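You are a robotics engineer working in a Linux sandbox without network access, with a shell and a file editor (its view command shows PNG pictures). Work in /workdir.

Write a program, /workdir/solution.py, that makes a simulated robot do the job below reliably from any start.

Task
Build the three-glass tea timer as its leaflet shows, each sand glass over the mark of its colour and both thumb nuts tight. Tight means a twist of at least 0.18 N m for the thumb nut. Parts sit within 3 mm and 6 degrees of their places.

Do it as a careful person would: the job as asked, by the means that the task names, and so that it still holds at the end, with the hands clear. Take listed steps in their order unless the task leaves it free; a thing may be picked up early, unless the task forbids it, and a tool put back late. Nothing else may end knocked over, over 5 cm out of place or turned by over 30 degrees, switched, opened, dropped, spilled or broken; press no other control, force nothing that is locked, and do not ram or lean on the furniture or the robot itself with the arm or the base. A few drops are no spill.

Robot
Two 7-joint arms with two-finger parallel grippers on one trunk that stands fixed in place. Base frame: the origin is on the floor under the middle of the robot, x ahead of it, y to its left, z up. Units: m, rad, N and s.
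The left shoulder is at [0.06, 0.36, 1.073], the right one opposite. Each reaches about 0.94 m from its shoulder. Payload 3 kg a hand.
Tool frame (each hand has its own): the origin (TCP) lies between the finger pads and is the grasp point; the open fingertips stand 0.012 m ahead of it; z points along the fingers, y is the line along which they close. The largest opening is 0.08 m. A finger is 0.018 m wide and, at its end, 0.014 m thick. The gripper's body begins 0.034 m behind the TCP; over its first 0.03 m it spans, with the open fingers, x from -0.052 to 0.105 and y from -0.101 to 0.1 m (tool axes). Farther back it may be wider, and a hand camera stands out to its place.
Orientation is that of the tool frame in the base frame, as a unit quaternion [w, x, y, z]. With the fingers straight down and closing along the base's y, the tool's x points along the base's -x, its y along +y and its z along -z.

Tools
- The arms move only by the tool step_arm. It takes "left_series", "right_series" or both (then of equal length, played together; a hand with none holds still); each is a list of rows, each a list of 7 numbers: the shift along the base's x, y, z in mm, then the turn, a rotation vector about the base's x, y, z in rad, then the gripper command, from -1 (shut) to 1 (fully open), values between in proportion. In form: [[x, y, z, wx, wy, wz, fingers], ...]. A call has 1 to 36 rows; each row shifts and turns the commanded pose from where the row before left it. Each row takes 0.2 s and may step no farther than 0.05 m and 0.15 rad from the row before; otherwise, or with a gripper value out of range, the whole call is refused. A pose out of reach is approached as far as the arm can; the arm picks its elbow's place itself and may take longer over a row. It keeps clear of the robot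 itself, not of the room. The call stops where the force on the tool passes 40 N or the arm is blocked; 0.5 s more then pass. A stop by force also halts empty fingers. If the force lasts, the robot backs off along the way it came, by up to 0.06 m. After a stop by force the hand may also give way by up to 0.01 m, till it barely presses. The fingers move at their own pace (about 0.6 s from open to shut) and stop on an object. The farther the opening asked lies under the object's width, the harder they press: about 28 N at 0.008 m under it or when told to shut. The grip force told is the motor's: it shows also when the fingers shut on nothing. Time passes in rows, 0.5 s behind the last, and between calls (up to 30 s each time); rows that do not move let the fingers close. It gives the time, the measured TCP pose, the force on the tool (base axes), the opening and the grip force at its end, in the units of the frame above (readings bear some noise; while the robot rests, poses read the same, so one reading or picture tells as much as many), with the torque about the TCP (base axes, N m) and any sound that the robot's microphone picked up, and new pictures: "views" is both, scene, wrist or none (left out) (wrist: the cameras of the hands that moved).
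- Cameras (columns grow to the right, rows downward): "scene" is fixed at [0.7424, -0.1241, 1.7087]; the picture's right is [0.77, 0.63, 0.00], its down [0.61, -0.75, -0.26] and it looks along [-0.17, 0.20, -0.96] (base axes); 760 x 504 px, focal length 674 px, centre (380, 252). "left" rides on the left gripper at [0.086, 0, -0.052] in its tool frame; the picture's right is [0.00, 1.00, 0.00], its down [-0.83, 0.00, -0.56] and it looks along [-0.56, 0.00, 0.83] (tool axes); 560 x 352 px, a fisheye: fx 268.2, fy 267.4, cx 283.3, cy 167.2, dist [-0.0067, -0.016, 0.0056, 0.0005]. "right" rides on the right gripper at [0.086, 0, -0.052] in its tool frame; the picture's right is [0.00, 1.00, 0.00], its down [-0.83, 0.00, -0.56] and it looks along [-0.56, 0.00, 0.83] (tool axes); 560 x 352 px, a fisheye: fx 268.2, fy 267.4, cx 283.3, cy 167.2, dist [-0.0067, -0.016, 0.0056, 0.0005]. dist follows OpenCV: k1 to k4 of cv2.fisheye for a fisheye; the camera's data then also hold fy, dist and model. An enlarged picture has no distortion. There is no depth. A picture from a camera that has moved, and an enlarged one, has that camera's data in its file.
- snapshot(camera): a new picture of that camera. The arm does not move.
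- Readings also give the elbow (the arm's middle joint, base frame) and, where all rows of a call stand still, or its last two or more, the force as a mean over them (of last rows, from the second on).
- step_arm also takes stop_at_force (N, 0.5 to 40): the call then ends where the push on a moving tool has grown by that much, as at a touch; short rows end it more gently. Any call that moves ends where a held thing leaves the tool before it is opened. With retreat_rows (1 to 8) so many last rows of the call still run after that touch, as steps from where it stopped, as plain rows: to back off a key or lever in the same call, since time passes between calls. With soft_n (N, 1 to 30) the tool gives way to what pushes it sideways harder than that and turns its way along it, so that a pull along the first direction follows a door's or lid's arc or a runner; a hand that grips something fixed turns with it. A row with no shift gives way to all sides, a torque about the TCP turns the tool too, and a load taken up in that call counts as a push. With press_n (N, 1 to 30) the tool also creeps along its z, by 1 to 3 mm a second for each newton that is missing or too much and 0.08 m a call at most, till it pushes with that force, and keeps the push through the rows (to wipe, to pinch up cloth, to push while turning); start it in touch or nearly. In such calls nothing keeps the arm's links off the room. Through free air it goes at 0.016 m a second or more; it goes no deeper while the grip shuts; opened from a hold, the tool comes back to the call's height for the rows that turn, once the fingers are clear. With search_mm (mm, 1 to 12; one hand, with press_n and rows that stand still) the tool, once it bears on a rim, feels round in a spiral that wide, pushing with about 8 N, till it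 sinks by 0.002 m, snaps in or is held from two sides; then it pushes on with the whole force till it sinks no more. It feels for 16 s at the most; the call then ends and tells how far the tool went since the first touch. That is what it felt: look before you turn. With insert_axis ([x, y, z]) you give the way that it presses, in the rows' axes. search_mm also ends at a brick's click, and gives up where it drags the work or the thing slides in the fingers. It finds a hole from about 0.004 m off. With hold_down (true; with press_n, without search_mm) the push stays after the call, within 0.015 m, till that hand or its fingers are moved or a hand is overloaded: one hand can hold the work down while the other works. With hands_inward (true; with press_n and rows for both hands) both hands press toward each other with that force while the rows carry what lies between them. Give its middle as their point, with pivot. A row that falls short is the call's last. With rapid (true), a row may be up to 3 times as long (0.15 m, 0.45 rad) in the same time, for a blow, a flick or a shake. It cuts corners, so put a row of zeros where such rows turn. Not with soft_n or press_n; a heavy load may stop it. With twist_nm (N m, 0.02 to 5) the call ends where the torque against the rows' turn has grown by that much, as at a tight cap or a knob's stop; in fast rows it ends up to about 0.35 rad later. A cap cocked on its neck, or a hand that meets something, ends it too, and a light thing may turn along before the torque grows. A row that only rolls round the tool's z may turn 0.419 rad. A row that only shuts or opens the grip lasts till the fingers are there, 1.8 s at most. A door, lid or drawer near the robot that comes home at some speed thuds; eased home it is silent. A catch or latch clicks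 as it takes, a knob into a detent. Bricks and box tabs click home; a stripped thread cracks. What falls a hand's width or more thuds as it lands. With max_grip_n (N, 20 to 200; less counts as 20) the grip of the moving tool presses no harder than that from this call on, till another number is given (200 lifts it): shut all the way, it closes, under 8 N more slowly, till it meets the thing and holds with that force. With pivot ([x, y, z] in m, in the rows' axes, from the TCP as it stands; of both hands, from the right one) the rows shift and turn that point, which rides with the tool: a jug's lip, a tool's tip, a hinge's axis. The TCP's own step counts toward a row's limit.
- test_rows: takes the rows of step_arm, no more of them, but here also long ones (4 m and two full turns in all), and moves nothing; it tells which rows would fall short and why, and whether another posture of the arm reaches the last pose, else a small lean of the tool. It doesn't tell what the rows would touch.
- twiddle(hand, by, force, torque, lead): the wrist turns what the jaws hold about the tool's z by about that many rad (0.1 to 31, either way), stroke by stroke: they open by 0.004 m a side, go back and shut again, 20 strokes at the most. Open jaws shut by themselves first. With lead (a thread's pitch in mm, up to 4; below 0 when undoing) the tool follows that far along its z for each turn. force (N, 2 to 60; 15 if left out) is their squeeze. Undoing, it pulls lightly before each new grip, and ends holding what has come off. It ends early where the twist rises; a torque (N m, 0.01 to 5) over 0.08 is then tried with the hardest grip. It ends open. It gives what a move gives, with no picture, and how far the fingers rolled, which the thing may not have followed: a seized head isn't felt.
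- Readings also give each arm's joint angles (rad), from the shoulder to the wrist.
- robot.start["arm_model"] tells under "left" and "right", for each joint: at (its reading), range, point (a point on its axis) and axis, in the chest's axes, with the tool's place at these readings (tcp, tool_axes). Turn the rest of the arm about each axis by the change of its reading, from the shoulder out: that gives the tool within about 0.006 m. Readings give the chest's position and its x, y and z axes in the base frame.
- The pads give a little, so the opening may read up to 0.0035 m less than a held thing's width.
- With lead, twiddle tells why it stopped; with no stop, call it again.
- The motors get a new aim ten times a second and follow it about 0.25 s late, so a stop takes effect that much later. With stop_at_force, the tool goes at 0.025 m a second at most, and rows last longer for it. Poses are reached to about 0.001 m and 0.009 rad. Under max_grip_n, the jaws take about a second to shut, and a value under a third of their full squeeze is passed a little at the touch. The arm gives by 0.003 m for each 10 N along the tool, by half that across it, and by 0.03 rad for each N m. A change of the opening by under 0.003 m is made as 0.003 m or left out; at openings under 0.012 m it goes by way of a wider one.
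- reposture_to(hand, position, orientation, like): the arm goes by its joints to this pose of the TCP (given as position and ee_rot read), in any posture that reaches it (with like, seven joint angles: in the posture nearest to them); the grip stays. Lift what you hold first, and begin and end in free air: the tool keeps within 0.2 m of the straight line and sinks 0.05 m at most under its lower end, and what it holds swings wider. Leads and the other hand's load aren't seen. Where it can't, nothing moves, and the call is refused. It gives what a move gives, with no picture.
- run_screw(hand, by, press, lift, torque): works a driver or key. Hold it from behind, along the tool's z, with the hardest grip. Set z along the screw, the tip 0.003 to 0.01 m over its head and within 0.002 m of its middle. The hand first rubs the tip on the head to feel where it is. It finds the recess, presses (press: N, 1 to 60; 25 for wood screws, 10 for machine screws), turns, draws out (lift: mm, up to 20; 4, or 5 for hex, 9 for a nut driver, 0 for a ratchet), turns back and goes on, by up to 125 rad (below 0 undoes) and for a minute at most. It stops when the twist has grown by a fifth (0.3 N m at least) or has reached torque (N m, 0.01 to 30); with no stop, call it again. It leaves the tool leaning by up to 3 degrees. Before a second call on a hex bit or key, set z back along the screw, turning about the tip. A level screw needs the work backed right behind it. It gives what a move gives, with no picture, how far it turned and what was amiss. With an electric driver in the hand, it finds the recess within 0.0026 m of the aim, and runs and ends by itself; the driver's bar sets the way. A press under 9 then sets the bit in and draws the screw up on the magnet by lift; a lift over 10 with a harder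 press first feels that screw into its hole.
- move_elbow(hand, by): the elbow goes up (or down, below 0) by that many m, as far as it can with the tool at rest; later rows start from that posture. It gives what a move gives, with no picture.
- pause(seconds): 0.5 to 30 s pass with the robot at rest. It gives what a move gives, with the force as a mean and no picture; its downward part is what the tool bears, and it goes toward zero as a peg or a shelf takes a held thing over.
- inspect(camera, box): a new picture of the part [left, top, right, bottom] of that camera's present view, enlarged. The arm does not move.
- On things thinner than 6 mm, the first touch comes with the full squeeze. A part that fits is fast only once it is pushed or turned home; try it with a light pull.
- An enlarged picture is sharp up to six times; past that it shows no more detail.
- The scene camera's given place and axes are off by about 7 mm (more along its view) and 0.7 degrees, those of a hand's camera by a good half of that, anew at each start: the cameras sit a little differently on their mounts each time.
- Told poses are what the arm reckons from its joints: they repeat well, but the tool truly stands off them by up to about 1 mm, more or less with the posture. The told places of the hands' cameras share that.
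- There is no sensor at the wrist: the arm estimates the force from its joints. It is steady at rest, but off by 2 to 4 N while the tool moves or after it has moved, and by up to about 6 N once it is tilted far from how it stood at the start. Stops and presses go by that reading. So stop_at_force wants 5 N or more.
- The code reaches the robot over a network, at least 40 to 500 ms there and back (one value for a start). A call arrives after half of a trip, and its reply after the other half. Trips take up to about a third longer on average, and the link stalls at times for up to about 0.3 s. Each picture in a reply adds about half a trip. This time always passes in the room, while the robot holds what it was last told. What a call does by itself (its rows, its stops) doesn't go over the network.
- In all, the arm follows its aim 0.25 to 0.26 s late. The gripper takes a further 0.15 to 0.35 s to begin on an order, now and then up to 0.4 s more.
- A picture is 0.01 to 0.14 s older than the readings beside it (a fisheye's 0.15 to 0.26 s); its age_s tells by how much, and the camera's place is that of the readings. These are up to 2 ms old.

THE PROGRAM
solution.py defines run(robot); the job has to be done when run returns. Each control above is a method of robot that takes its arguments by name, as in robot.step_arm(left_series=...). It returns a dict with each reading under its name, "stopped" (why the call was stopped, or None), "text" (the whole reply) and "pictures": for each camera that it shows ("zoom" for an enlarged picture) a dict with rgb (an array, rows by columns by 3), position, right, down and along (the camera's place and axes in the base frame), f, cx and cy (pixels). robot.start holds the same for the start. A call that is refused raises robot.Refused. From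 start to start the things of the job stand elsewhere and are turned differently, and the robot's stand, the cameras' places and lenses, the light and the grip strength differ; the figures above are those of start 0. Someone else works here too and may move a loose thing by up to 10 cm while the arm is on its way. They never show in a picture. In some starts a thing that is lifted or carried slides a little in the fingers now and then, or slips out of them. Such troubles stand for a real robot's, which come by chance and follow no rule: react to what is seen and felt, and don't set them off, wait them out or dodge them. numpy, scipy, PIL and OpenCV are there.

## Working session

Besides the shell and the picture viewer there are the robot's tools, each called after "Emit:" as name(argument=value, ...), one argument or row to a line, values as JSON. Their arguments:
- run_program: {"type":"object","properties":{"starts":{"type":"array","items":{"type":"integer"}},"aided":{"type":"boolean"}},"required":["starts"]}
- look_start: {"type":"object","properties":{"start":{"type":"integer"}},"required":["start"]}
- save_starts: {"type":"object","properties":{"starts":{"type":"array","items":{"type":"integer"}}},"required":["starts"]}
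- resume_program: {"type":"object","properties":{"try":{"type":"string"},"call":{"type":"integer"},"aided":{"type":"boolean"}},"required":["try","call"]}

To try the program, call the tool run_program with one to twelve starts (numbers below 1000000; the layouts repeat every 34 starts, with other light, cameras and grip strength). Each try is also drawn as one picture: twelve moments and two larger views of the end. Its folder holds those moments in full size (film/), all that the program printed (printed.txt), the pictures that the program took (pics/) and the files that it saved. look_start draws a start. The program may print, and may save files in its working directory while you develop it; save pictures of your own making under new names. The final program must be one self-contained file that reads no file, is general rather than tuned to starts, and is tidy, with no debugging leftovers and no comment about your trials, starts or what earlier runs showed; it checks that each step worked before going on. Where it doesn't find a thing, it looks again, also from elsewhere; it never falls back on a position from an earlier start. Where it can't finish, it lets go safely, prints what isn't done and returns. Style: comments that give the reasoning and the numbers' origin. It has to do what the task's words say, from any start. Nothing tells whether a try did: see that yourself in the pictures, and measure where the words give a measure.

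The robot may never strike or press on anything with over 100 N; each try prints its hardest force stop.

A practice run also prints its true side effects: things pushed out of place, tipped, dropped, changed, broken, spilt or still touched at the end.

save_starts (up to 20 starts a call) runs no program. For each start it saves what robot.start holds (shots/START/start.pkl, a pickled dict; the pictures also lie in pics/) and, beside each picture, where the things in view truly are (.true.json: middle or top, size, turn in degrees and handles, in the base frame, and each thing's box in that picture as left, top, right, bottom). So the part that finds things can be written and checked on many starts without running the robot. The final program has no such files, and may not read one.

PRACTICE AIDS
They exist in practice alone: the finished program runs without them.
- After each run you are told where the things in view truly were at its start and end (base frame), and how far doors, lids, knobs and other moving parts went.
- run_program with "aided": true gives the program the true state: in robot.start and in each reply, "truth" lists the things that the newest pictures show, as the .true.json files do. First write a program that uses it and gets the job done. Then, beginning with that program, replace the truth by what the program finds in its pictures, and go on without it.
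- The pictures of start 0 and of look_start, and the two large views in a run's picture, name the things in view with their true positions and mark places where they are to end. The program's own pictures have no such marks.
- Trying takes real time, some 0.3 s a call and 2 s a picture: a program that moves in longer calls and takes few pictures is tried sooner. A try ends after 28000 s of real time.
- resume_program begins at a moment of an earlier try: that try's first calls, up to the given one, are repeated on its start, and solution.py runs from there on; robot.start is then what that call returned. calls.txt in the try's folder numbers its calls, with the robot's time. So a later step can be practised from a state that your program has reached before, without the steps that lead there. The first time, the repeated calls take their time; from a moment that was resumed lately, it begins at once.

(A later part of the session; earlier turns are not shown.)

```bash
cd /workdir; cat dev/f_find.py; cat tmp/g3.py; cat tmp/h1.py; cat tmp/p2.py; cat dev/off.py
```

```text
# ---------------------------------------------------------------------------- the survey
# Shares of a part's outline that whole pictures bear out: 0.4 and more for the part, 0.3 at most for anything else.
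FOUND, SURELY_FOUND = 0.32, 0.45
PERHAPS = 0.2               # enough to go and look closely
SEEN = 0.45                 # in a close picture: 0.6 and more where the part is there
CLUTTER_HEIGHT = 0.125      # other things count as being as tall as the syrup bottles
# How a part may come to rest after a fall: the height of its lowest point over the table, and its
# lean. The holders and the base are 12 to 18 mm high, which one height and a free fit cover.
FALLS = {"pillar": [(0, 90), (0.014, 90), (0, 65), (0.014, 0)],
         "glass": [(0, 90), (0.014, 90), (0, 65), (0, 115), (0.014, 0)],
         "bar": [(0, 8), (0.014, 0), (0, 45), (BAR_TOP, 0)],
         "nut": [(0, 90), (0.014, 0), (BAR_TOP, 0)]}
FREE = (3, 3, 5, 8, 8, 5)   # how far such a guess may be off


def grid_at(z, grid=GRID):
    return np.dstack([grid, np.full(grid.shape[:2], z)])


def blur(image, cells):
    return cv2.GaussianBlur(image.astype(np.float32), (0, 0), cells)


def table_colour(views):
    """The table is the large warm, bright area under the hands."""
    colours = np.vstack([view.rgb[::3, ::3].reshape(-1, 3) for view in views])
    red, green, blue = (colours + 6).T
    warm = (green > 1.15 * blue) & (red > 1.1 * green) & (green > np.median(green))
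    return np.median(colours[warm], axis=0)


def table_height(views):
    """The level at which the table's rim and what lies on it fall together in all views."""
    levels, agreement = np.arange(0.55, 0.95, 0.008), []
    for z in levels:
        points, details = grid_at(z, GRID[::2, ::2]), []
        for view in views:
            wood, seen = view.at(points, "table")
            details.append((blur(wood, 1) - blur(wood, 3)) * seen)
        agreement.append((np.sum(details, axis=0) ** 2 - np.sum(np.square(details), axis=0)).sum())
    return levels[np.argmax(agreement)]


def disc(radius):
    return cv2.getStructuringElement(cv2.MORPH_ELLIPSE, (2 * int(radius / CELL) + 1,) * 2)


def cells_around(radius):
    steps = CELL * np.arange(-int(radius / CELL) - 1, int(radius / CELL) + 2)
    return np.stack(np.meshgrid(steps, steps, indexing="ij"), axis=-1)


def mean_over(image, mask):
    return cv2.filter2D(image, -1, (mask / mask.sum()).astype(np.float32))


def placed(parts, x, y, yaw):
    """Parts that are given about the origin, turned and moved to a place on the table."""
    return moved(parts, np.r_[x, y, 0, 0, 0, np.radians(yaw)], np.zeros(3), np.eye(3))


def likelier(*finds):
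    """Of pairs of parts and their share, the one with the greatest share."""
    return max(finds, key=lambda find: find[1])


class Survey:
    """Finds things in whole pictures from several places. Level slices through the room are
    filled with what the pictures show there; only at a thing's true height do they agree."""

    def __init__(self, views, table):
        self.views, self.table, self.slices = views, table, {}
        wood = cv2.morphologyEx((self.slice("table", table) > 0.4).astype(np.uint8), cv2.MORPH_OPEN, disc(0.009))
        _, labels, stats, _ = cv2.connectedComponentsWithStats(wood)
        bare = np.pad(labels == 1 + np.argmax(stats[1:, cv2.CC_STAT_AREA]), 30).astype(np.uint8)
        # Gaps of up to 16 cm in the bare wood are things on the table, not its rim.
        self.on_table = cv2.morphologyEx(bare, cv2.MORPH_CLOSE, disc(0.08))[30:-30, 30:-30]

    def slice(self, stuff, z):
        key = stuff, round(z, 3)
        if key not in self.slices:
            like, seen = np.array([view.at(grid_at(z), stuff) for view in self.views]).transpose(1, 0, 2, 3)
            # The mean of roots counts a picture that dissents for more than one that agrees.
            self.slices[key] = np.float32((np.sqrt(like) * seen).sum(axis=0) / np.maximum(seen.sum(axis=0), 1.5)) ** 2
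        return self.slices[key]

    def match(self, parts):
        """For each grid cell: how well the parts' slices are filled there, and not round them."""
        around = cells_around(max(np.abs(part.corners()[:, :2]).max() for part in parts) + 0.012)
        if parts[0].kind == "leaflet":      # only its foot is at one height: paper behind it, wood before it
            along, back, _ = np.moveaxis(grid_at(0, around) @ parts[0].R, -1, 0)
            strip = (np.abs(along) < LEAFLET[0] / 2) & (np.abs(back) < 0.025)
            return (mean_over(self.slice("paper", self.table), strip & (back > 0))
                    * mean_over(self.slice("table", self.table), strip & (back < 0)))
        scores = []
        for part in [part for part in parts if part.kind in ("base", "bar")] or parts:      # of the timer, its wood tells most
            for solid in part.solids:
                if solid.stuff in ("walnut", "brass", *COLOURS) and solid.size > 0.012:
                    heights = part.p[2] + solid.corners @ part.R[2]
                    for z in np.arange(heights.max() - 0.004, heights.min(), -0.03):
                        outside = solid.outside((grid_at(z, around) - part.p) @ part.R)
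                        layer = self.slice(solid.stuff, z)
                        scores.append(mean_over(layer, outside < 0.001) - mean_over(layer, np.abs(outside - 0.007) < 0.004))
        return np.mean(scores, axis=0)

    def find(self, model, yaws, known, judges=None, spread=(3, 3, 0, 0, 0, 3), decoys=()):
        """The place where the model (parts about the origin, at their true heights) fits best,
        apart from the known parts, and the share of its outline that is borne out there."""
        scores = np.array([self.match(placed(model, 0, 0, yaw)) for yaw in yaws])
        best, found = np.where(cv2.dilate(self.on_table, disc(0.04)), scores.max(axis=0), -1), [(None, 0.0)]
        for other in known:
            if other.kind == model[0].kind == "leaflet":
                best[np.linalg.norm(GRID - other.p[:2], axis=2) < 0.25] = -1
        for _ in range(12):
            cell = np.unravel_index(np.argmax(best), best.shape)
            best[np.linalg.norm(GRID - GRID[cell], axis=2) < 0.022] = -1
            parts = placed(model, *GRID[cell], yaws[np.argmax(scores[:, cell[0], cell[1]])])
            if len(found) <= 5 and not any(parts[0].runs_into(other) for other in known):
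                parts, share = fit(judges or self.views, parts, spread, known)
                doubts = sum(decoy.name == parts[0].name and flat_distance(decoy.middle, parts[0].middle) < 0.025 for decoy in decoys)
                found.append((parts, share * 0.6 ** doubts))
        return likelier(*found)

    def find_base(self, bench, **options):
        """The base with what is on it, or None. Its two ends look alike: it is taken to have turned least."""
        model = [part.seen_from(bench.base.p - up(self.table), bench.base.R) for part in bench.timer]
        timer, share = fit(self.views, bench.timer, (3, 3, 0, 0, 0, 3))
        if share < SURELY_FOUND:
            timer, share = likelier((timer, share), self.find(model, bench.base.yaw + np.arange(-90, 90, 6), (), **options))
        return timer[0] if share > FOUND else None

    def share_in(self, bench, seat):
        others = [part for part in bench.timer if np.linalg.norm(part.p - bench.on(seat).p) > 0.001]
        return fit(self.views, [bench.on(seat)], (1.5, 1.5, 1, 1, 1, 1), others)[1]

    def check_seats(self, bench):
        """The bench without the parts that have left their seats. None can leave from under the bar or a nut."""
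        for seat in bench.filled[::-1]:
            on_top = seat.kind == bench.filled[-1].kind
            if on_top and seat.kind in ("glass", "bar") and self.share_in(bench, seat) < FOUND:
                bench = bench.emptied(seat)
        return bench

    def find_standing(self, seat, known, decoys):
        """The likeliest part for the seat that stands on its holder or on the table, and its share."""
        best = None, 0.0
        for lift in sorted({HOLDER_LIFT[seat.kind], 0.0}, reverse=True):
            if best[1] < SURELY_FOUND:
                model = [Part(seat.kind, up(self.table + lift), colour=seat.colour)]
                best = likelier(best, self.find(model, np.arange(0, 180, 6) if seat.kind == "bar" else (0,), known, decoys=decoys))
        return best

    def find_anyhow(self, seat, known, bench):
        """The same, but it may also have fallen, even into its seat."""
        best = self.find_standing(seat, known, bench.decoys)
        if seat.kind != "nut":
            best = likelier(best, ([bench.on(seat)], self.share_in(bench, seat)))
        for floor, lean in FALLS[seat.kind]:
            if best[1] < SURELY_FOUND:
                part = Part(seat.kind, np.zeros(3), colour=seat.colour).resting(self.table + floor, lean)
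                yaws = np.arange(0, 360, 12) if lean or seat.kind == "bar" else (0,)
                parts, share = self.find([part], yaws, known, spread=FREE, decoys=bench.decoys)
                # A free fit flatters, so the rarer ways to rest have to be plainly better.
                best = likelier(best, (parts, share if (floor, lean) == (0, 90) else 0.75 * share))
        return best

    def find_loose(self, bench, seats, known):
        """Parts for the seats, the plainest kinds first, and all that stand before any that have fallen.
        A part is sure only where it stood before: from afar, a nut looks the same either way up."""
        loose, missing = [], []
        for seat in sorted(seats, key=lambda seat: ("bar", "glass", "pillar", "nut").index(seat.kind)):
            parts, share = self.find_standing(seat, [*known, *loose], bench.decoys)
            stayed = share > FOUND and (not bench.loose and not bench.filled or any(
                old.name == seat.name and old.sure and old.lean < 1 and np.linalg.norm(old.p - parts[0].p) < 0.006 for old in bench.loose))
            if stayed or share > SURELY_FOUND:
                loose.append(replace(parts[0], sure=stayed))
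            else:
                missing.append(seat)
        for seat in missing:
            parts, share = self.find_anyhow(seat, [*known, *loose], bench)
            if share > PERHAPS:
                loose.append(replace(parts[0], sure=False))
        return loose

    def clutter(self, known):
        """Points over the cells where something else stands: far more pictures show it than bare wood."""
        standing = self.on_table > 0
        for height in (0.008, 0.025):
            points, votes = grid_at(self.table + height), 0
            for view in self.views:
                verdict = np.where(view.likeness("table") > 0.4, -1.5, 1).astype(np.float32)
                for part in known:
                    for solid in part.solids:
                        hull = cv2.convexHull(view.pixels(part.p + solid.surface @ part.R.T).round().astype(np.int32))
                        cv2.polylines(cv2.fillConvexPoly(verdict, hull, 0), [hull], True, 0, 5)
                votes = votes + sample(verdict, view.pixels(points)) * view.at(points, "table")[1]
            standing &= votes > 1.2
        standing = cv2.morphologyEx(standing.astype(np.uint8), cv2.MORPH_OPEN, disc(0.006))[::4, ::4] > 0
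        return np.vstack([grid_at(self.table + height, GRID[::4, ::4])[standing] for height in np.linspace(0.02, CLUTTER_HEIGHT, 5)])

    def inventory(self, bench, held):
        """The bench with everything found anew but the base, and the part that is held, if any."""
        bench, leaflets = self.check_seats(bench), []
        while len(leaflets) < 2:
            parts, share = self.find([Part("leaflet", up(self.table))], np.arange(0, 360, 5), [*bench.timer, *leaflets], spread=(15, 15, 0, 0, 0, 3))
            if share < 0.28:        # wood and paper meet only along its foot, so less of it shows than of a part
                break
            leaflets += parts
        seats = bench.empty_seats()
        if held:
            seats.remove(next(seat for seat in seats if seat.name == held.name))
        loose = self.find_loose(bench, seats, [*bench.timer, *leaflets])
        holders = {part.kind: part for part in (*bench.fixtures, *holders_under(loose, self.table)) if part.kind != "leaflet"}
        bench = replace(bench, on_table=self.on_table, loose=tuple(loose), fixtures=(*leaflets, *holders.values()))
        return replace(bench, clutter=self.clutter(bench.things))


def holders_under(parts, table):
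    """The holders hardly show against the table, but a full set of parts tells where theirs is."""
    for kind, count in (("pillar", 2), ("glass", 3), ("bar", 1)):
        group = [part for part in parts if part.kind == kind and abs(part.p[2] - table - HOLDER_LIFT[kind]) < 1e-6]
        if len(group) == count:
            middle = np.mean([part.p for part in group], axis=0)
            outermost = max(group, key=lambda part: flat_distance(part.p, middle))
            holder = Part(f"{kind} holder", np.r_[middle[:2], table], turn_z(outermost.yaw if count == 1 else heading(outermost.p - middle)))
            if holder.solids[0].outside(np.array([part.seen_from(holder.p, holder.R).p * [1, 2, 0] for part in group])).max() < 1e-6:
                yield holder


def how_it_rests(views, part, bench):
    """The part as close pictures show it, or None. The survey may have it 15 mm off and any way
    round, so a first round finds its place and a second which way it lies."""
    others = [*bench.timer, *bench.loose]
    for shift, least in ((9, PERHAPS), (3, SEEN)):
        floor = max(part.bottom, bench.table)
        guesses = [part, part.settled(bench.table), part.resting(floor, 0, part.yaw)]
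        if part.kind != "bar":
            guesses += [part.turned_over(), part.resting(floor, 180), *(part.resting(floor, 90, yaw) for yaw in range(0, 360, 45))]
        fits = [fit(views, [guess], (shift, shift, shift, 10, 10, 12), others) for guess in guesses]
        found = [parts[0] for parts, share in fits if share > least and parts[0].bottom > bench.table - 0.003]
        if not found:
            return None
        part = max(found, key=lambda part: evidence(views, part, others))
    if abs(wrap(part.lean, 90)) < 5:        # square to the table, for all that the pictures can tell
        part = part.settled(bench.table if part.bottom < bench.table + 0.002 else part.bottom)
    return replace(part, sure=True)


def marks_seen(view, base, side):
    """The colours of the marks on that long side of the base, in the order of the pockets, or nothing.
    That side may lie in shadow, so the three are only compared with each other."""
    patch = np.array([(x, side * BASE_SIZE[1] / 2, BASE_SIZE[2] / 2 + z) for x in np.linspace(-0.011, 0.011, 23) for z in (-0.002, 0, 0.002)])
    points = base.p + (patch + np.outer((-1, 0, 1), [POCKET_X, 0, 0])[:, None]) @ base.R.T
    red, green, blue = np.log(np.median(sample(view.rgb, view.pixels(points)), axis=1) + 1).T
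    greenness, blueness = green - red, blue - (red + green) / 2
    order = np.argsort(-greenness)      # green, yellow, red
    if np.diff(greenness[order]).max() > -0.12 or np.argmin(blueness) != order[1]:
        return ()
    return tuple(COLOURS[k] for k in np.argsort(order))
import re,sys
wrap=lambda a:(a+180)%360-180
for f in sys.argv[1:]:
    L=open(f+'/log.txt').read().splitlines()
    print('==',f); last=None; out=[]; d=''
    for l in L:
        m=re.search(r'rel (-?[\d.]+) nz ([\d.]+) byaw (-?[\d.]+)',l)
        if '> screw_home' in l:
            if out: print('  ',' '.join(out))
            out=[re.search(r"'(\w+) cost",l).group(1)[0]+re.search(r"', (-?)0.064",l).group(1)]
        if 'see_timer' in l and 'fit' in l:
            v=[float(x) for x in re.search(r' d \[(.*?)\]',l).group(1).split()]; d=f"<{(v[0]**2+v[1]**2)**.5:.0f}mm>"
            if out: out.append(d)
        if '] stroke' in l and m:
            a=re.search(r'stroke (\d+) P(\d+) T (-?[\d.]+) slack ([\d.]+)',l); r=float(m.group(1)); g=l.split(' g ')[1].split()[0]
            if int(a.group(1))<=100 and float(a.group(4))<0.0002: out.append(f"P{a.group(2)}:{-wrap(r-last):.0f}/{a.group(1)}:T{100*float(a.group(3)):.0f}")
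        if m: last=float(m.group(1))
        if 'PRINT Look' in l and out: out.append('!'+re.sub(r'.*again: |the fingers did not stay on the nut |stopped in |\(\w+ hand\)|the force on the tool |the held thing ','',l)[:22]+f' g{g}'); print('  ',' '.join(out)); out=[]
    print('  ',' '.join(out))
exec(open('/workdir/dev/off.py').read())
import pickle
st=pickle.load(open(glob.glob('/workdir/shots/0/start.pkl')[0],'rb'))
class R: start=st
rd=dict(st); arms=[Arm(R,n,rd) for n in ('left','right')]
V,b=loadbench('/workdir/runs/023_start4/survey2.pkl')
arms[0].strength,arms[1].strength=14.8,15.5
P=Planner(arms); P.active=arms[0]
for seat in NUT_SEATS:
    p=P.tightening(b,seat); print(seat,p.cost,p.arm.name,p.stroke,p.stop,bool(p.slide))
    h=p.helper; print(h.joints(p.stop), h.clearance(p.stop,0,b.without(b.base).balls), h.clearance(p.stop.shifted(up(0.06)),0,b.without(b.base).balls))
print([(f.kind,f.p,f.yaw) for f in b.fixtures])
print(st['arm_model']['left'])
exec(open('/workdir/dev/off.py').read())
sys.path.insert(0,'/workdir/dev'); from truthlib import merged
import time
class R0:
    def __init__(s,i): s.start=pickle.load(open(f'/workdir/shots/{i}/start.pkl','rb'))
def true_bench(i):
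    T=merged(i); P=truth_parts(T); base=[p for p in P if p.kind=='base'][0]; loose=[p for p in P if p is not base]
    fx=list(holders_under(loose,0.73)); cl=[]
    on=np.zeros(GRID.shape[:2],np.uint8)
    for t in T:
        if t['name']=='leaflet':
            R=turn_z(t['yaw']); fx.append(Part('leaflet',np.array([*t['centre'][:2],0.73])-R[:,1]*0.193/2,R))
        if 'bottle' in t['name']: cl+=[ring(0.02,z)[::4]+[*t['centre'][:2],0] for z in np.linspace(.75,.855,5)]
    xs=[p.p[0] for p in P]; ys=[p.p[1] for p in P]
    if i in (12,26,28): on[(GRID[...,0]>0.52)&(GRID[...,0]<0.88)]=1
    else: on[(GRID[...,0]>min(xs)-0.03)&(GRID[...,1]>min(ys)-0.03)&(GRID[...,1]<0.4)]=1
    return Bench(0.73,on,base,loose=tuple(loose),fixtures=tuple(fx),clutter=np.vstack(cl) if cl else np.zeros((0,3)))
def setup(i,sl=25,sr=25):
    r=R0(i); arms=[Arm(r,h,dict(r.start)) for h in ('left','right')]; pl=Planner(arms); arms[0].strength,arms[1].strength=sl,sr; pl.active=arms[0]
    return pl,true_bench(i)
def fm(m): return 'X' if m.arm is None else f"{m.arm.name[0]}{m.part.kind[:2]}{'' if m.seat else '>'}"+(f"/{m.place.tilt:.0f}" if m.place.tilt else '')+(f'@{m.load.middle[0]*1000:.0f}' if m.part.kind=='bar' and abs(m.load.middle[0])>0.015 else '')+(f":{m.cost:.1f}" if m.cost>0.7 else '')
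def ft(p,b): return 'X' if p.arm is None else (f"[{p.slide[0].name[0]} {1000*(p.slide[2].p-b.base.p)[0]:.0f},{1000*(p.slide[2].p-b.base.p)[1]:.0f},{p.slide[1][-1].yaw-p.slide[1][0].yaw:.0f}]" if p.slide else '')+f"{p.arm.name[0]}:{p.cost:.1f}w{p.stroke}t{p.stop.tilt}"
if __name__=='__main__':
  for i in map(int,sys.argv[3:]) if len(sys.argv)>3 else range(34):
    pl,b=setup(i,*map(float,sys.argv[1:3])); t=time.time()
    m=pl.base_move(b); t1=time.time()-t; o=f'{i:2d} {t1:.0f}s '
    if m: o+=fm(m)+f'({m.target.p[0]:.2f},{m.target.p[1]:.2f},{m.target.yaw:.0f}) '; b=m.done_on(b)
    while b.empty_seats():
        m=pl.step(b)[0]; o+=fm(m)+' '
        if m.arm is None: break
        b=m.done_on(b); pl.active=m.arm
    todo=list(NUT_SEATS); t=time.time()
    while todo:
        p,seat=min(((pl.tightening(b,s),s) for s in todo),key=lambda x:x[0].cost); todo.remove(seat); o+='| '+ft(p,b)+' '
        if p.slide: b=b.plus(p.slide[2])
    print(o,f'{time.time()-t:.0f}s',flush=True)
"""offline helpers"""
import pickle, glob, json, sys, os, numpy as np, cv2
sys.path.insert(0,'/workdir')
from mont import mont
np.set_printoptions(suppress=True,precision=4,linewidth=220)
MODS=[m for m in ['a_head','b_arm','c_parts','d_bench','e_see','f_find','g_plan','h_job'] if os.path.exists(f'/workdir/dev/{m}.py')]
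for _m in MODS: exec(compile(open(f'/workdir/dev/{_m}.py').read(),_m,'exec'))
class FakeArm:
    def __init__(s,name): s.name=name; s.camera_error=np.zeros(6); s.table_colour=None; s.w=0.08
    def __getitem__(s,k): return s.w
def draw(view,parts,scale=1,others=(),gamma=0.7,col=(0,255,0)):
    im=(np.clip(view.rgb[:,:,::-1]/255,0,1)**gamma*255).astype(np.uint8).copy()
    im=cv2.resize(im,None,fx=scale,fy=scale,interpolation=cv2.INTER_CUBIC)
    for p in parts:
        for o in outlines(view,p,[q for q in list(parts)+list(others) if q is not p]):
            for u in view.pixels(o.points): cv2.circle(im,tuple(np.round(((u+.5)*scale-.5)*16).astype(int)),12,col,-1,cv2.LINE_AA,4)
    return im
def table_colour(pics):
    px=np.vstack([p['rgb'][::3,::3].reshape(-1,3) for p in pics]).astype(float)+6
    l=np.log(px); a=l[:,0]-l[:,1]; b=l[:,1]-l[:,2]
    ok=(b>0.15)&(a>0.1)&(px.sum(1)>np.median(px.sum(1)))
    return np.median(px[ok],axis=0)-6
def load11(s):
    d=pickle.load(open(f'/workdir/runs/011_start{s}/data.pkl','rb'))
    arms={h:FakeArm(h) for h in ('left','right')}; V={}
    for h,a in arms.items(): a.table_colour=table_colour([v['pic'] for v in d['views'] if v['hand']==h and v['tag']=='survey'])
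    for v in d['views']:
        a=arms[v['hand']]; a.w=v['st'][v['hand']+'_width']; V.setdefault((v['tag'],v['hand']),[]).append(View(a,v['pic']))
    return d['truth'],arms,V
def calib_truth(arm,views,base,lock=(0.01,0.01,0,0,0,0.1)):
    spread=np.r_[lock,[0.005]*3,[0.008]*3]
    for reach in (0.01,0.008,0.006,0.004,0.003,0.002,0.001,0.001,0.001):
        edges,rates=[],[]
        for view in views:
            for o in outlines(view,base):
                edges.append(Edges.of(o,reach)); rates.append(np.c_[edges[-1].rates(base.p,np.eye(3)),-edges[-1].rates(view.eye,view.told_axes.T)])
        step=robust_step(rates,edges,np.r_[np.zeros(6),arm.camera_error],spread,reach)
        [base]=moved([base],step[:6],base.p,np.eye(3)); arm.camera_error=arm.camera_error+step[6:]
    return base,sharpness(edges)
def plane_pic(view,origin,ex,ey,rx,ry,step,gamma=0.7):
    X,Y=np.meshgrid(np.arange(rx[0],rx[1]+1e-9,step),np.arange(ry[0],ry[1]+1e-9,step))
    P=origin+X[...,None]*ex+Y[...,None]*ey
    return sample(view.rgb,view.pixels(P)),X,Y
S15=[34,37,41,46,52,56,57,62,66,67]
def truth_parts(T):
    K={'timer base':('base',''),'timer pillar':('pillar',''),'timer top bar':('bar',''),'thumb nut':('nut',''),'red sand glass':('glass','red'),'green sand glass':('glass','green'),'yellow sand glass':('glass','yellow')}
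    out=[]
    for t in T:
        if t['name'] in K:
            k,c=K[t['name']]; p=Part(k,np.array([*t['centre'][:2],0.73+HOLDER_LIFT.get(k,0)]),turn_z(t['yaw']),c)
            if not any(q.name==p.name and flat_distance(q.p,p.p)<0.01 for q in out): out.append(p)
    return out
def load15(s,cal=True):
    d=pickle.load(open(f'/workdir/runs/015_start{s}/data.pkl','rb'))
    arms={h:FakeArm(h) for h in ('left','right')}; V={}
    for h,a in arms.items(): a.table_colour=table_colour([v['pic'] for v in d['views'] if v['hand']==h and v['tag']=='survey'])
    for v in d['views']:
        a=arms[v['hand']]; a.w=v['st'][v['hand']+'_width']; V.setdefault((v['tag'],v['hand']),[]).append(View(a,v['pic']))
    f=f'/workdir/tmp/cal{s}.pkl'
    if cal and os.path.exists(f):
        for h,e in pickle.load(open(f,'rb')).items(): arms[h].camera_error=e
    return d['truth'],truth_parts(d['truth']),arms,V
def mkview(d):
    a=FakeArm(d['hand']); a.camera_error=d['err']; a.table_colour=d['col']; a.w=d['w']
    pic=dict(d['pic'])
    if pic['rgb'].ndim<3: pic['rgb']=cv2.imdecode(pic['rgb'],1)
    return View(a,pic)
def loadfit(f):
    d=pickle.load(open(f,'rb')); return mkview(d),d
def loadsurvey(f):
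    d=pickle.load(open(f,'rb')); P=lambda L:[Part(*q) for q in L]
    return [mkview(v) for v in d['views']],d,P(d['timer']),P(d['fixtures']),P(d['loose'])
def loadbench(f):
    V,d,T,F,L=loadsurvey(f)
    return V,Bench(d['table'],d['on_table'],T[0],d['marks'],tuple(Seat(*s) for s in d['filled']),tuple(L),tuple(F),d['clutter'])
```

```bash
cd /workdir; ls runs | tail -30 | tr '\n' ' '; python3 tmp/g3.py runs/023_start* | cut -c1-260
```

```text
020_start34 020_start68 021_start0 021_start102 021_start170 021_start34 022_start0 022_start15 022_start18 022_start22 022_start25 022_start27 022_start3 022_start31 022_start4 022_start6 022_start70 022_start9 023_start1 023_start15 023_start17 023_start19 023_start20 023_start21 023_start23 023_start24 023_start3 023_start4 023_start70 023_start9 == runs/023_start1
   r- <1mm> P0:94/100:T22 <1mm> P0:12/100:T27 <9mm> !the nut was not caught g28.9
   r- <0mm> P0:3/100:T21 <7mm> !(row 7 : left the tool g29.4
   r- <0mm> P0:3/100:T-10 <6mm> !(row 10 : left the too g29.3
   r- <0mm> P0:4/100:T25 <2mm> P0:3/100:T12 <5mm> P0:2/100:T1 <8mm> !the nut was not caught g29.1
   r- <0mm> P0:3/100:T18 <7mm> !the nut was not caught g29.0
   r- <0mm> P0:2/100:T18 <1mm> P0:4/100:T21 <3mm> !(row 20 : passed its l g29.0
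   r- <0mm> P0:3/100:T18 <1mm> P0:2/100:T20 <4mm> P0:4/100:T27 <4mm> P12:2/100:T24 <6mm>
== runs/023_start15
   l <3mm> P0:85/100:T3 <1mm> P0:14/100:T10 <1mm> P0:9/100:T12 <0mm> P12:7/100:T20 <0mm> P15:3/100:T16 <1mm> P15:3/100:T18 <1mm> P15:4/100:T9 <2mm> P15:2/100:T32 <0mm> <0mm>
   l- <3mm> P0:75/100:T10 <2mm> P0:5/100:T2 <0mm> P0:8/100:T1 <1mm> P12:11/100:T20 <1mm> P15:3/100:T18 <2mm> !(row 6 : passed its li g21.1
   l- <1mm> P0:1/100:T12 <4mm> P0:2/100:T14 <0mm> P0:2/100:T13 <1mm> P12:2/100:T16 <2mm> P15:3/100:T15 <1mm> P15:1/100:T2 <2mm> !(row 6 : passed its li g20.7
   l- <1mm> P0:1/100:T-1 <4mm> P0:1/100:T-0 <2mm> !(row 12 : passed its l g21.0
   
== runs/023_start17
   l- <1mm> P0:97/100:T11 <3mm> P0:47/100:T28 <2mm> P0:9/100:T18 <0mm> P12:10/100:T6 <1mm> P15:6/100:T44 <2mm> <1mm> <0mm> <1mm>
   l !the nut was not caught g44.1
   l <2mm> P0:101/100:T-0 <1mm> P0:98/100:T27 <2mm> P0:38/100:T10 <1mm> P12:23/100:T14 <3mm> P15:7/100:T6 <1mm> P15:6/100:T44 <1mm>
== runs/023_start19
   l <3mm> P0:97/100:T18 <2mm> P0:33/100:T38 <6mm> !(row 17 : left the too g30.1
   l <0mm> !(row 20 : passed its l g30.1
   l <1mm> P0:6/100:T41 <4mm> !(row 18 : left the too g29.9
   l <1mm> P0:4/100:T24 <7mm> <5mm> !the nut was not caught g30.3
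   r- <2mm> P0:91/100:T44 <2mm> P0:37/100:T7 <4mm> !(row 19 : passed its l g29.8
   l <0mm> P0:3/100:T19 <1mm> P0:3/100:T26 <5mm> !(row 16 : left the too g30.1
   r- <0mm>
== runs/023_start20
   r <4mm> P0:71/100:T8 <0mm> P0:28/100:T9 <2mm> !(row 20 : left the too g22.0
   r <0mm> P0:5/100:T16 <4mm> P0:2/100:T15 <6mm> P0:1/100:T15 <9mm> !(row 4 : left the tool g21.6
   r <0mm> P0:4/100:T19 <3mm> P0:1/100:T5 <9mm> !the nut was not caught g21.6
   r <0mm> !(row 20 : left the too g21.6
   r <0mm> P0:2/100:T16 <6mm> !(row 20 : left the too g21.9
   r <0mm> P0:2/100:T14 <5mm> <4mm> !(row 16 : left the too g22.7
   r <0mm> P0:3/100:T19 <7mm> <6mm> !the nut was not caught g22.1
   r <0mm> P0:3/100:T20 <3mm> P0:2/100:T24 <4mm> P0:1/100:T19 <6mm> !the nut was not caught g22.0
   r <0mm>
== runs/023_start21
   r <4mm> P0:90/100:T10 <4mm> P0:42/100:T17 <1mm> P0:23/100:T22 <2mm> P12:10/100:T16 <1mm> P15:6/100:T26 <1mm> <2mm>
   l- <1mm> P0:83/100:T15 <1mm> P0:20/100:T22 <7mm> !the nut was not caught g27.3
   l- <0mm> P0:12/100:T18 <5mm> !(row 17 : left the too g26.8
   l- <0mm> P0:5/100:T30 <2mm> !(row 20 : left the too g27.3
   l- <0mm> P0:3/100:T24 <2mm> P0:2/100:T32 <5mm>
== runs/023_start23
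   r- <4mm> P0:91/100:T12 <1mm> P0:28/100:T17 <1mm> P0:4/100:T6 <1mm> P12:10/100:T21 <1mm> P15:8/100:T14 <3mm> P15:6/100:T20 <1mm> P15:5/100:T38 <4mm> P15:3/100:T26 <3mm> !the right hand did not g31.0
   l <4mm> P0:96/100:T24 <1mm> P0:31/100:T18 <1mm> P0:9/100:T18 <1mm> P12:9/100:T35 <6mm>
== runs/023_start24
   l- <1mm> P0:91/100:T27 <2mm> !(row 20 : left the too g40.3
   r <2mm> P0:96/100:T14 <1mm> P0:45/100:T-4 <9mm> !the nut was not caught g40.3
   r <0mm> !(row 20 : left the too g40.3
   r <1mm> P0:7/100:T-2 <10mm> !(row 17 : left the too g39.1
   r <0mm> P0:4/100:T24 <4mm> !(row 18 : left the too g39.7
   r <0mm> P0:4/100:T8 <5mm> <22mm> !the nut was not caught g39.9
   r <0mm> P0:4/100:T35 <2mm> !(row 20 : left the too g39.6
   r <0mm> P0:3/100:T13 <1mm>
== runs/023_start3
   l P0:73/75:T5 <4mm> P0:99/100:T14 <1mm> P0:20/100:T21 <4mm> P0:12/100:T20 <6mm> P12:4/100:T30 <1mm> !(they slid down). g24.4
   l <0mm> P0:3/100:T14 <6mm> P0:3/100:T3 <1mm> P0:3/100:T13 <2mm> P12:3/100:T15 <1mm> !(row 2 : passed its li g24.1
   l <0mm> P0:2/100:T10 <3mm> P0:3/100:T20 <2mm> P0:4/100:T19 <9mm> !(row 20 : left the too g24.1
   l <0mm> P0:3/100:T8 <4mm> P0:2/100:T8 <1mm> P0:1/100:T-3 <0mm> P12:3/100:T25 <2mm> P15:4/100:T27 <2mm> <2mm> <0mm> <0mm>
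   l- P0:91/90:T-1 <3mm> P0:87/100:T18 <0mm> P0:14/100:T25 <1mm> !(row 1 : passed its li g23.9
   l- <0mm> P0:7/100:T18 <5mm> P0:5/100:T16 <2mm> !(row 18 : left the too g24.2
   
== runs/023_start4
   l- <2mm> P0:88/100:T14 <0mm> P0:5/100:T5 <2mm> <16mm> !the nut was not caught g19.7
   l- <1mm> P0:11/100:T12 <5mm> <13mm> !the nut was not caught g19.7
   l- <0mm> P0:4/100:T23 <8mm> !the nut was not caught g20.3
   r <3mm> P0:82/100:T8 <4mm> P0:17/100:T5 <4mm> P0:31/100:T18 <9mm> !the nut was not caught g20.3
   r <0mm> !(row 20 : left the too g20.3
   r <0mm> P0:6/100:T26 <5mm> P0:5/100:T6 <13mm> !the nut was not caught g20.0
   r <0mm> P0:2/100:T8 <9mm> !the nut was not caught g20.3
   
== runs/023_start70
   l- <3mm> P0:89/100:T17 <1mm> P0:31/100:T29 <2mm> P0:14/100:T34 <5mm> <1mm>
   r <4mm> P0:97/100:T17 <2mm> P0:6/100:T2 <1mm> P0:17/100:T24 <2mm> P12:6/100:T26 <0mm>
== runs/023_start9
   l <3mm> P0:74/100:T8 <2mm> P0:11/100:T-2 <1mm> P0:4/100:T7 <0mm> P12:28/100:T19 <1mm> P15:9/100:T13 <0mm> P15:7/100:T12 <2mm> P15:4/100:T25 <3mm> P15:3/100:T23 <3mm> <1mm> <1mm> <1mm>
   l- <5mm> P0:89/100:T30 <2mm> P0:17/100:T0 <5mm> !(row 20 : left the too g22.8
   l- <0mm> P0:5/100:T26 <2mm> P0:3/100:T21 <5mm> !(row 15 : left the too g23.1
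   l- <0mm> P0:3/100:T21 <2mm> P0:1/100:T22 <0mm> P0:2/100:T14 <1mm> P12:4/100:T17 <1mm> P15:3/100:T22 <0mm> !(they slid down). g23.3
   l- <0mm> P0:3/100:T17 <3mm> P0:2/100:T18 <2mm> P0:3/100:T30 <1mm> P12:3/100:T34 <1mm>
```

```bash
cd /workdir; grep -h -E "PRINT Look" runs/023_start*/log.txt | sed 's/^\[[0-9]* #[0-9]*\] //' | cut -c1-170 | sort | uniq -c | sort -rn | head -40; cp -r dev old/dev_ctx6
```

```text
     17 PRINT Looking again: the nut was not caught.
      6 PRINT Looking again: the fingers did not stay on the nut (stopped in row 20 (right hand): the held thing left the tool; the commanded pose is now the measured one).
      4 PRINT Looking again: the fingers did not stay on the nut (stopped in row 20 (left hand): the held thing left the tool; the commanded pose is now the measured one).
      3 PRINT Looking again: the right hand did not get where it should (out of reach).
      2 PRINT Looking again: the fingers did not stay on the nut (they slid down).
      2 PRINT Looking again: the fingers did not stay on the nut (stopped in row 6 (left hand): the force on the tool passed its limit at 40 N (the readings are from after the st
      2 PRINT Looking again: the fingers did not stay on the nut (stopped in row 18 (left hand): the held thing left the tool; the commanded pose is now the measured one).
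      2 PRINT Looking again: the fingers did not stay on the nut (stopped in row 17 (left hand): the held thing left the tool; the commanded pose is now the measured one).
      1 PRINT Looking again: the yellow glass is not in the fingers.
      1 PRINT Looking again: the nut is not where it was.
      1 PRINT Looking again: the left hand did not get where it should (stopped in row 21 (left hand): the arm was blocked (forearm on something outside); the commanded pose is n
      1 PRINT Looking again: the fingers did not stay on the nut (stopped in row 7 (right hand): the held thing left the tool; the commanded pose is now the measured one).
      1 PRINT Looking again: the fingers did not stay on the nut (stopped in row 4 (right hand): the held thing left the tool; the commanded pose is now the measured one).
      1 PRINT Looking again: the fingers did not stay on the nut (stopped in row 20 (right hand): the force on the tool passed its limit at 40 N (the readings are from after the 
      1 PRINT Looking again: the fingers did not stay on the nut (stopped in row 20 (left hand): the force on the tool passed its limit at 40 N (the readings are from after the s
      1 PRINT Looking again: the fingers did not stay on the nut (stopped in row 2 (left hand): the force on the tool passed its limit at 40 N (the readings are from after the st
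      1 PRINT Looking again: the fingers did not stay on the nut (stopped in row 19 (right hand): the force on the tool passed its limit at 40 N (the readings are from after the 
      1 PRINT Looking again: the fingers did not stay on the nut (stopped in row 18 (right hand): the held thing left the tool; the commanded pose is now the measured one).
      1 PRINT Looking again: the fingers did not stay on the nut (stopped in row 17 (right hand): the held thing left the tool; the commanded pose is now the measured one).
      1 PRINT Looking again: the fingers did not stay on the nut (stopped in row 16 (right hand): the held thing left the tool; the commanded pose is now the measured one).
      1 PRINT Looking again: the fingers did not stay on the nut (stopped in row 16 (left hand): the held thing left the tool; the commanded pose is now the measured one).
      1 PRINT Looking again: the fingers did not stay on the nut (stopped in row 15 (left hand): the held thing left the tool; the commanded pose is now the measured one).
      1 PRINT Looking again: the fingers did not stay on the nut (stopped in row 12 (left hand): the force on the tool passed its limit at 40 N (the readings are from after the s
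      1 PRINT Looking again: the fingers did not stay on the nut (stopped in row 10 (right hand): the held thing left the tool; the commanded pose is now the measured one).
      1 PRINT Looking again: the fingers did not stay on the nut (stopped in row 1 (left hand): the force on the tool passed its limit at 40 N (the readings are from after the st
      1 PRINT Looking again: the base is not to be seen.
```

```bash
cd /workdir; grep -n -i -E "other arm|did not get where|blocked" runs/023_start*/log.txt runs/022_start*/log.txt | cut -c1-260 | head -40
```

```text
runs/023_start1/log.txt:307:[1236 #703]    text right hand out of reach, approached as far as the arm can: row 33 (row 33: the arm would meet the other arm; short by 0.013 m and 0.0 rad)
runs/023_start1/log.txt:309:[1250 #706]    text right hand out of reach, approached as far as the arm can: row 33 (row 33: the arm would meet the other arm; short by 0.017 m and 0.0 rad)
runs/023_start1/log.txt:311:[1261 #711] PRINT Looking again: the right hand did not get where it should (out of reach).
runs/023_start23/log.txt:221:[833 #506]    text right hand out of reach, approached as far as the arm can: row 31 (row 31: the arm would meet the other arm; short by 0.016 m and 0.087 rad)
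runs/023_start23/log.txt:222:[834 #507]    text right hand out of reach, approached as far as the arm can: row 1 (row 1: the arm would meet the other arm; short by 0.033 m and 0.0 rad)
runs/023_start23/log.txt:224:[843 #509]    text right hand out of reach, approached as far as the arm can: row 31 (row 31: the arm would meet the other arm; short by 0.016 m and 0.087 rad)
runs/023_start23/log.txt:225:[843 #509] PRINT Looking again: the right hand did not get where it should (out of reach).
runs/023_start23/log.txt:227:[846 #511]    text right hand out of reach, approached as far as the arm can: row 1 (row 1: the arm would meet the other arm; short by 0.04 m and 0.0 rad)
runs/023_start3/log.txt:239:[874 #565]    text right hand out of reach, approached as far as the arm can: row 5 (row 5: the arm would meet the other arm; short by 0.014 m and 0.087 rad)
runs/023_start3/log.txt:240:[876 #566]    text right hand out of reach, approached as far as the arm can: row 2 (row 2: the arm would meet the other arm; short by 0.007 m and 0.105 rad)
runs/023_start3/log.txt:241:[878 #569]    text right hand out of reach, approached as far as the arm can: row 2 (row 2: the arm would meet the other arm; short by 0.013 m and 0.105 rad)
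runs/023_start3/log.txt:242:[880 #572]    text right hand out of reach, approached as far as the arm can: row 2 (row 2: the arm would meet the other arm; short by 0.012 m and 0.105 rad)
runs/023_start3/log.txt:279:[1080 #679]    text right hand out of reach, approached as far as the arm can: row 31 (row 31: the arm would meet the other arm; short by 0.012 m and 0.07 rad)
runs/023_start3/log.txt:280:[1081 #680]    text right hand out of reach, approached as far as the arm can: row 1 (row 1: the arm would meet the other arm; short by 0.035 m and 0.0 rad)
runs/023_start3/log.txt:282:[1090 #682]    text right hand out of reach, approached as far as the arm can: row 31 (row 31: the arm would meet the other arm; short by 0.012 m and 0.07 rad)
runs/023_start3/log.txt:283:[1090 #682] PRINT Looking again: the right hand did not get where it should (out of reach).
runs/023_start3/log.txt:285:[1093 #684]    text right hand out of reach, approached as far as the arm can: row 1 (row 1: the arm would meet the other arm; short by 0.035 m and 0.0 rad)
runs/023_start3/log.txt:328:[1282 #801]    text right hand out of reach, approached as far as the arm can: row 1 (row 1: the arm would meet the other arm; short by 0.028 m and 0.0 rad)
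runs/023_start4/log.txt:196:[794 #426]    stop left [0.6809, 0.1343, 0.9159] [0.7, 1.2, -1.9] stopped in row 21 (left hand): the arm was blocked (forearm on somethi
runs/023_start4/log.txt:197:[794 #426] PRINT Looking again: the left hand did not get where it should (stopped in row 21 (left hand): the arm was blocked (forearm on something outside); the commanded pose is now the measured one).
```

```bash
cd /workdir; grep -h "> screw_home" runs/023_start*/log.txt | sed 's/^\[[0-9]* #[0-9]*\] //' | cut -c1-200 | awk '!s[substr($0,1,60)]++' | head -50
```

```text
> screw_home ('right cost 0.4 first [0.6464 0.0347 0.8627] 214 stroke 270 stop [0.6915 0.1672 0.8521] -93 45', -0.064)
> screw_home ('right cost 0.3 first [0.625  0.0314 0.8629] 215 stroke 270 stop [0.6948 0.1527 0.8522] -104 45', -0.064)
> screw_home ('right cost 0.3 first [0.596  0.0353 0.8629] 216 stroke 270 stop [0.6932 0.1361 0.8522] -118 45', -0.064)
> screw_home ('right cost 0.3 first [0.5671 0.0467 0.8629] 219 stroke 270 stop [0.6868 0.1192 0.8522] -133 45', -0.064)
> screw_home ('right cost 0.3 first [0.5569 0.0416 0.8628] 204 stroke 255 stop [0.6545 0.142  0.8521] -118 45', -0.064)
> screw_home ('right cost 0.3 first [0.531  0.0406 0.8629] 220 stroke 270 stop [0.6439 0.1233 0.8522] -128 45', -0.064)
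> screw_home ('right cost 0.3 first [0.4838 0.058  0.8628] 225 stroke 270 stop [0.6084 0.1217 0.8511] 43 -60', -0.064)
> screw_home ('left cost 0.7 first [0.598  0.0643 0.8619] 61 stroke 270 stop [0.4669 0.118  0.8502] 146 -60', 0.064)
> screw_home ('left cost 0.7 first [0.4731 0.08   0.863 ] 56 stroke 210 stop [0.5997 0.0164 0.8513] -38 -60', -0.064)
> screw_home ('left cost 0.7 first [0.4761 0.0797 0.8638] 56 stroke 210 stop [0.5988 0.0088 0.8521] -42 -60', -0.064)
> screw_home ('left cost 0.5 first [0.4702 0.0842 0.8638] 56 stroke 210 stop [0.5888 0.0099 0.8532] 164 45', -0.064)
> screw_home ('left cost 0.7 first [0.5453 0.0399 0.8613] 57 stroke 270 stop [ 0.6713 -0.0247  0.8506] 141 45', -0.064)
> screw_home ('left cost 0.4 first [0.6698 0.0569 0.8625] 64 stroke 270 stop [0.5465 0.1232 0.8508] 168 -60', 0.064)
> screw_home ('left cost 0.9 first [0.6384 0.047  0.8625] 62 stroke 270 stop [0.5252 0.1293 0.8508] 160 -60', 0.064)
> screw_home ('left cost 0.3 first [0.5864 0.03   0.8628] 58 stroke 270 stop [ 0.6242 -0.1048  0.8521] 122 45', 0.064)
> screw_home ('left cost 0.3 first [0.6125 0.0242 0.8625] 59 stroke 270 stop [ 0.6249 -0.1152  0.8519] 111 45', 0.064)
> screw_home ('left cost 0.3 first [0.6211 0.0205 0.8623] 59 stroke 270 stop [ 0.6224 -0.1195  0.8517] 107 45', 0.064)
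> screw_home ('left cost 0.3 first [0.6498 0.0126 0.8625] 60 stroke 270 stop [ 0.6213 -0.1245  0.8519] 94 45', 0.064)
> screw_home ('right cost 0.3 first [ 0.6595 -0.1005  0.8625] 203 stroke 270 stop [0.7098 0.0301 0.8519] -95 45', -0.064)
> screw_home ('left cost 0.3 first [0.6774 0.04   0.8628] 63 stroke 270 stop [ 0.6132 -0.0844  0.8522] 79 45', 0.064)
> screw_home ('right cost 1.1 first [ 0.6536 -0.0806  0.8625] 205 stroke 270 stop [0.7502 0.0207 0.8519] -117 45', -0.064)
> screw_home ('right cost 0.4 first [ 0.6403 -0.1099  0.8643] 173 stroke 240 stop [0.6622 0.0284 0.8536] -83 45', 0.064)
> screw_home ('right cost 0.3 first [ 0.6437 -0.0907  0.8632] 205 stroke 270 stop [0.6596 0.0483 0.8525] -80 45', 0.064)
> screw_home ('right cost 0.3 first [ 0.6102 -0.0828  0.8632] 192 stroke 255 stop [0.6564 0.0494 0.8525] -93 45', 0.064)
> screw_home ('right cost 0.4 first [ 0.5852 -0.0755  0.8632] 178 stroke 240 stop [0.6568 0.0448 0.8525] -105 45', 0.064)
> screw_home ('right cost 0.3 first [ 0.5923 -0.0551  0.8632] 210 stroke 270 stop [0.6631 0.0656 0.8525] -104 45', 0.064)
> screw_home ('right cost 0.4 first [ 0.5811 -0.0289  0.8632] 212 stroke 270 stop [0.6688 0.0802 0.8525] -113 45', 0.064)
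> screw_home ('right cost 0.3 first [ 0.562  -0.0086  0.8632] 200 stroke 255 stop [0.6721 0.0779 0.8525] -126 45', 0.064)
> screw_home ('right cost 0.3 first [ 0.5372 -0.0062  0.8632] 217 stroke 270 stop [0.6607 0.0598 0.8525] -136 45', 0.064)
> screw_home ('right cost 0.3 first [ 0.5103 -0.0057  0.8632] 218 stroke 270 stop [0.6416 0.0427 0.8525] -144 45', 0.064)
> screw_home ('right cost 0.3 first [ 0.7348 -0.0283  0.8642] 206 stroke 270 stop [0.7175 0.1106 0.8536] -67 45', 0.064)
> screw_home ('left cost 1.2 first [0.6888 0.0894 0.8624] 67 stroke 270 stop [ 0.6981 -0.0502  0.8517] 110 45', -0.064)
> screw_home ('left cost 1.2 first [0.71   0.1032 0.8637] 68 stroke 270 stop [ 0.7219 -0.0362  0.853 ] 111 45', -0.064)
> screw_home ('left cost 1.2 first [0.736  0.102  0.8648] 69 stroke 270 stop [ 0.716  -0.0366  0.8541] 98 45', -0.064)
> screw_home ('left cost 1.2 first [0.7652 0.0901 0.8637] 69 stroke 270 stop [ 0.7115 -0.0391  0.853 ] 84 45', -0.064)
> screw_home ('right cost 0.5 first [0.31   0.082  0.8635] 241 stroke 270 stop [0.4498 0.0746 0.8518] 13 -60', -0.064)
> screw_home ('left cost 0.7 first [0.4369 0.0683 0.8627] 52 stroke 210 stop [0.2967 0.0886 0.851 ] 160 -60', 0.064)
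> screw_home ('left cost 0.3 first [0.6307 0.0388 0.8634] 61 stroke 270 stop [ 0.6519 -0.0995  0.8527] 115 45', -0.064)
> screw_home ('right cost 0.3 first [ 0.6931 -0.0963  0.8638] 203 stroke 270 stop [0.6862 0.0435 0.8531] -71 45', 0.064)
> screw_home ('right cost 0.3 first [ 0.6717 -0.1002  0.8638] 203 stroke 270 stop [0.6913 0.0384 0.8531] -82 45', 0.064)
> screw_home ('right cost 0.3 first [ 0.6628 -0.0784  0.8638] 205 stroke 270 stop [0.6879 0.0593 0.8531] -84 45', 0.064)
> screw_home ('right cost 0.3 first [ 0.6438 -0.0501  0.8638] 208 stroke 270 stop [0.6869 0.0831 0.8531] -92 45', 0.064)
> screw_home ('right cost 0.3 first [ 0.6258 -0.0253  0.8638] 211 stroke 270 stop [0.6906 0.0988 0.8531] -101 45', 0.064)
> screw_home ('right cost 0.3 first [ 0.5887 -0.0022  0.8638] 214 stroke 270 stop [0.6884 0.0961 0.8531] -119 45', 0.064)
> screw_home ('right cost 0.3 first [0.5736 0.0209 0.8638] 217 stroke 270 stop [0.6918 0.0958 0.8531] -131 45', 0.064)
> screw_home ('left cost 0.7 first [0.5037 0.1603 0.863 ] 66 stroke 165 stop [0.3671 0.1909 0.8513] 184 -60', 0.064)
> screw_home ('left cost 0.9 first [0.4971 0.1666 0.8638] 66 stroke 165 stop [0.3593 0.1994 0.8521] 155 -60', 0.064)
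> screw_home ('left cost 0.7 first [0.4933 0.1731 0.8636] 67 stroke 165 stop [0.3563 0.202  0.8519] 184 -60', 0.064)
> screw_home ('left cost 0.7 first [0.4645 0.1624 0.8639] 64 stroke 165 stop [0.3449 0.2351 0.8522] 165 -60', 0.064)
> screw_home ('left cost 0.7 first [0.3867 0.1598 0.8636] 59 stroke 150 stop [0.5035 0.0826 0.8519] -17 -60', -0.064)
```

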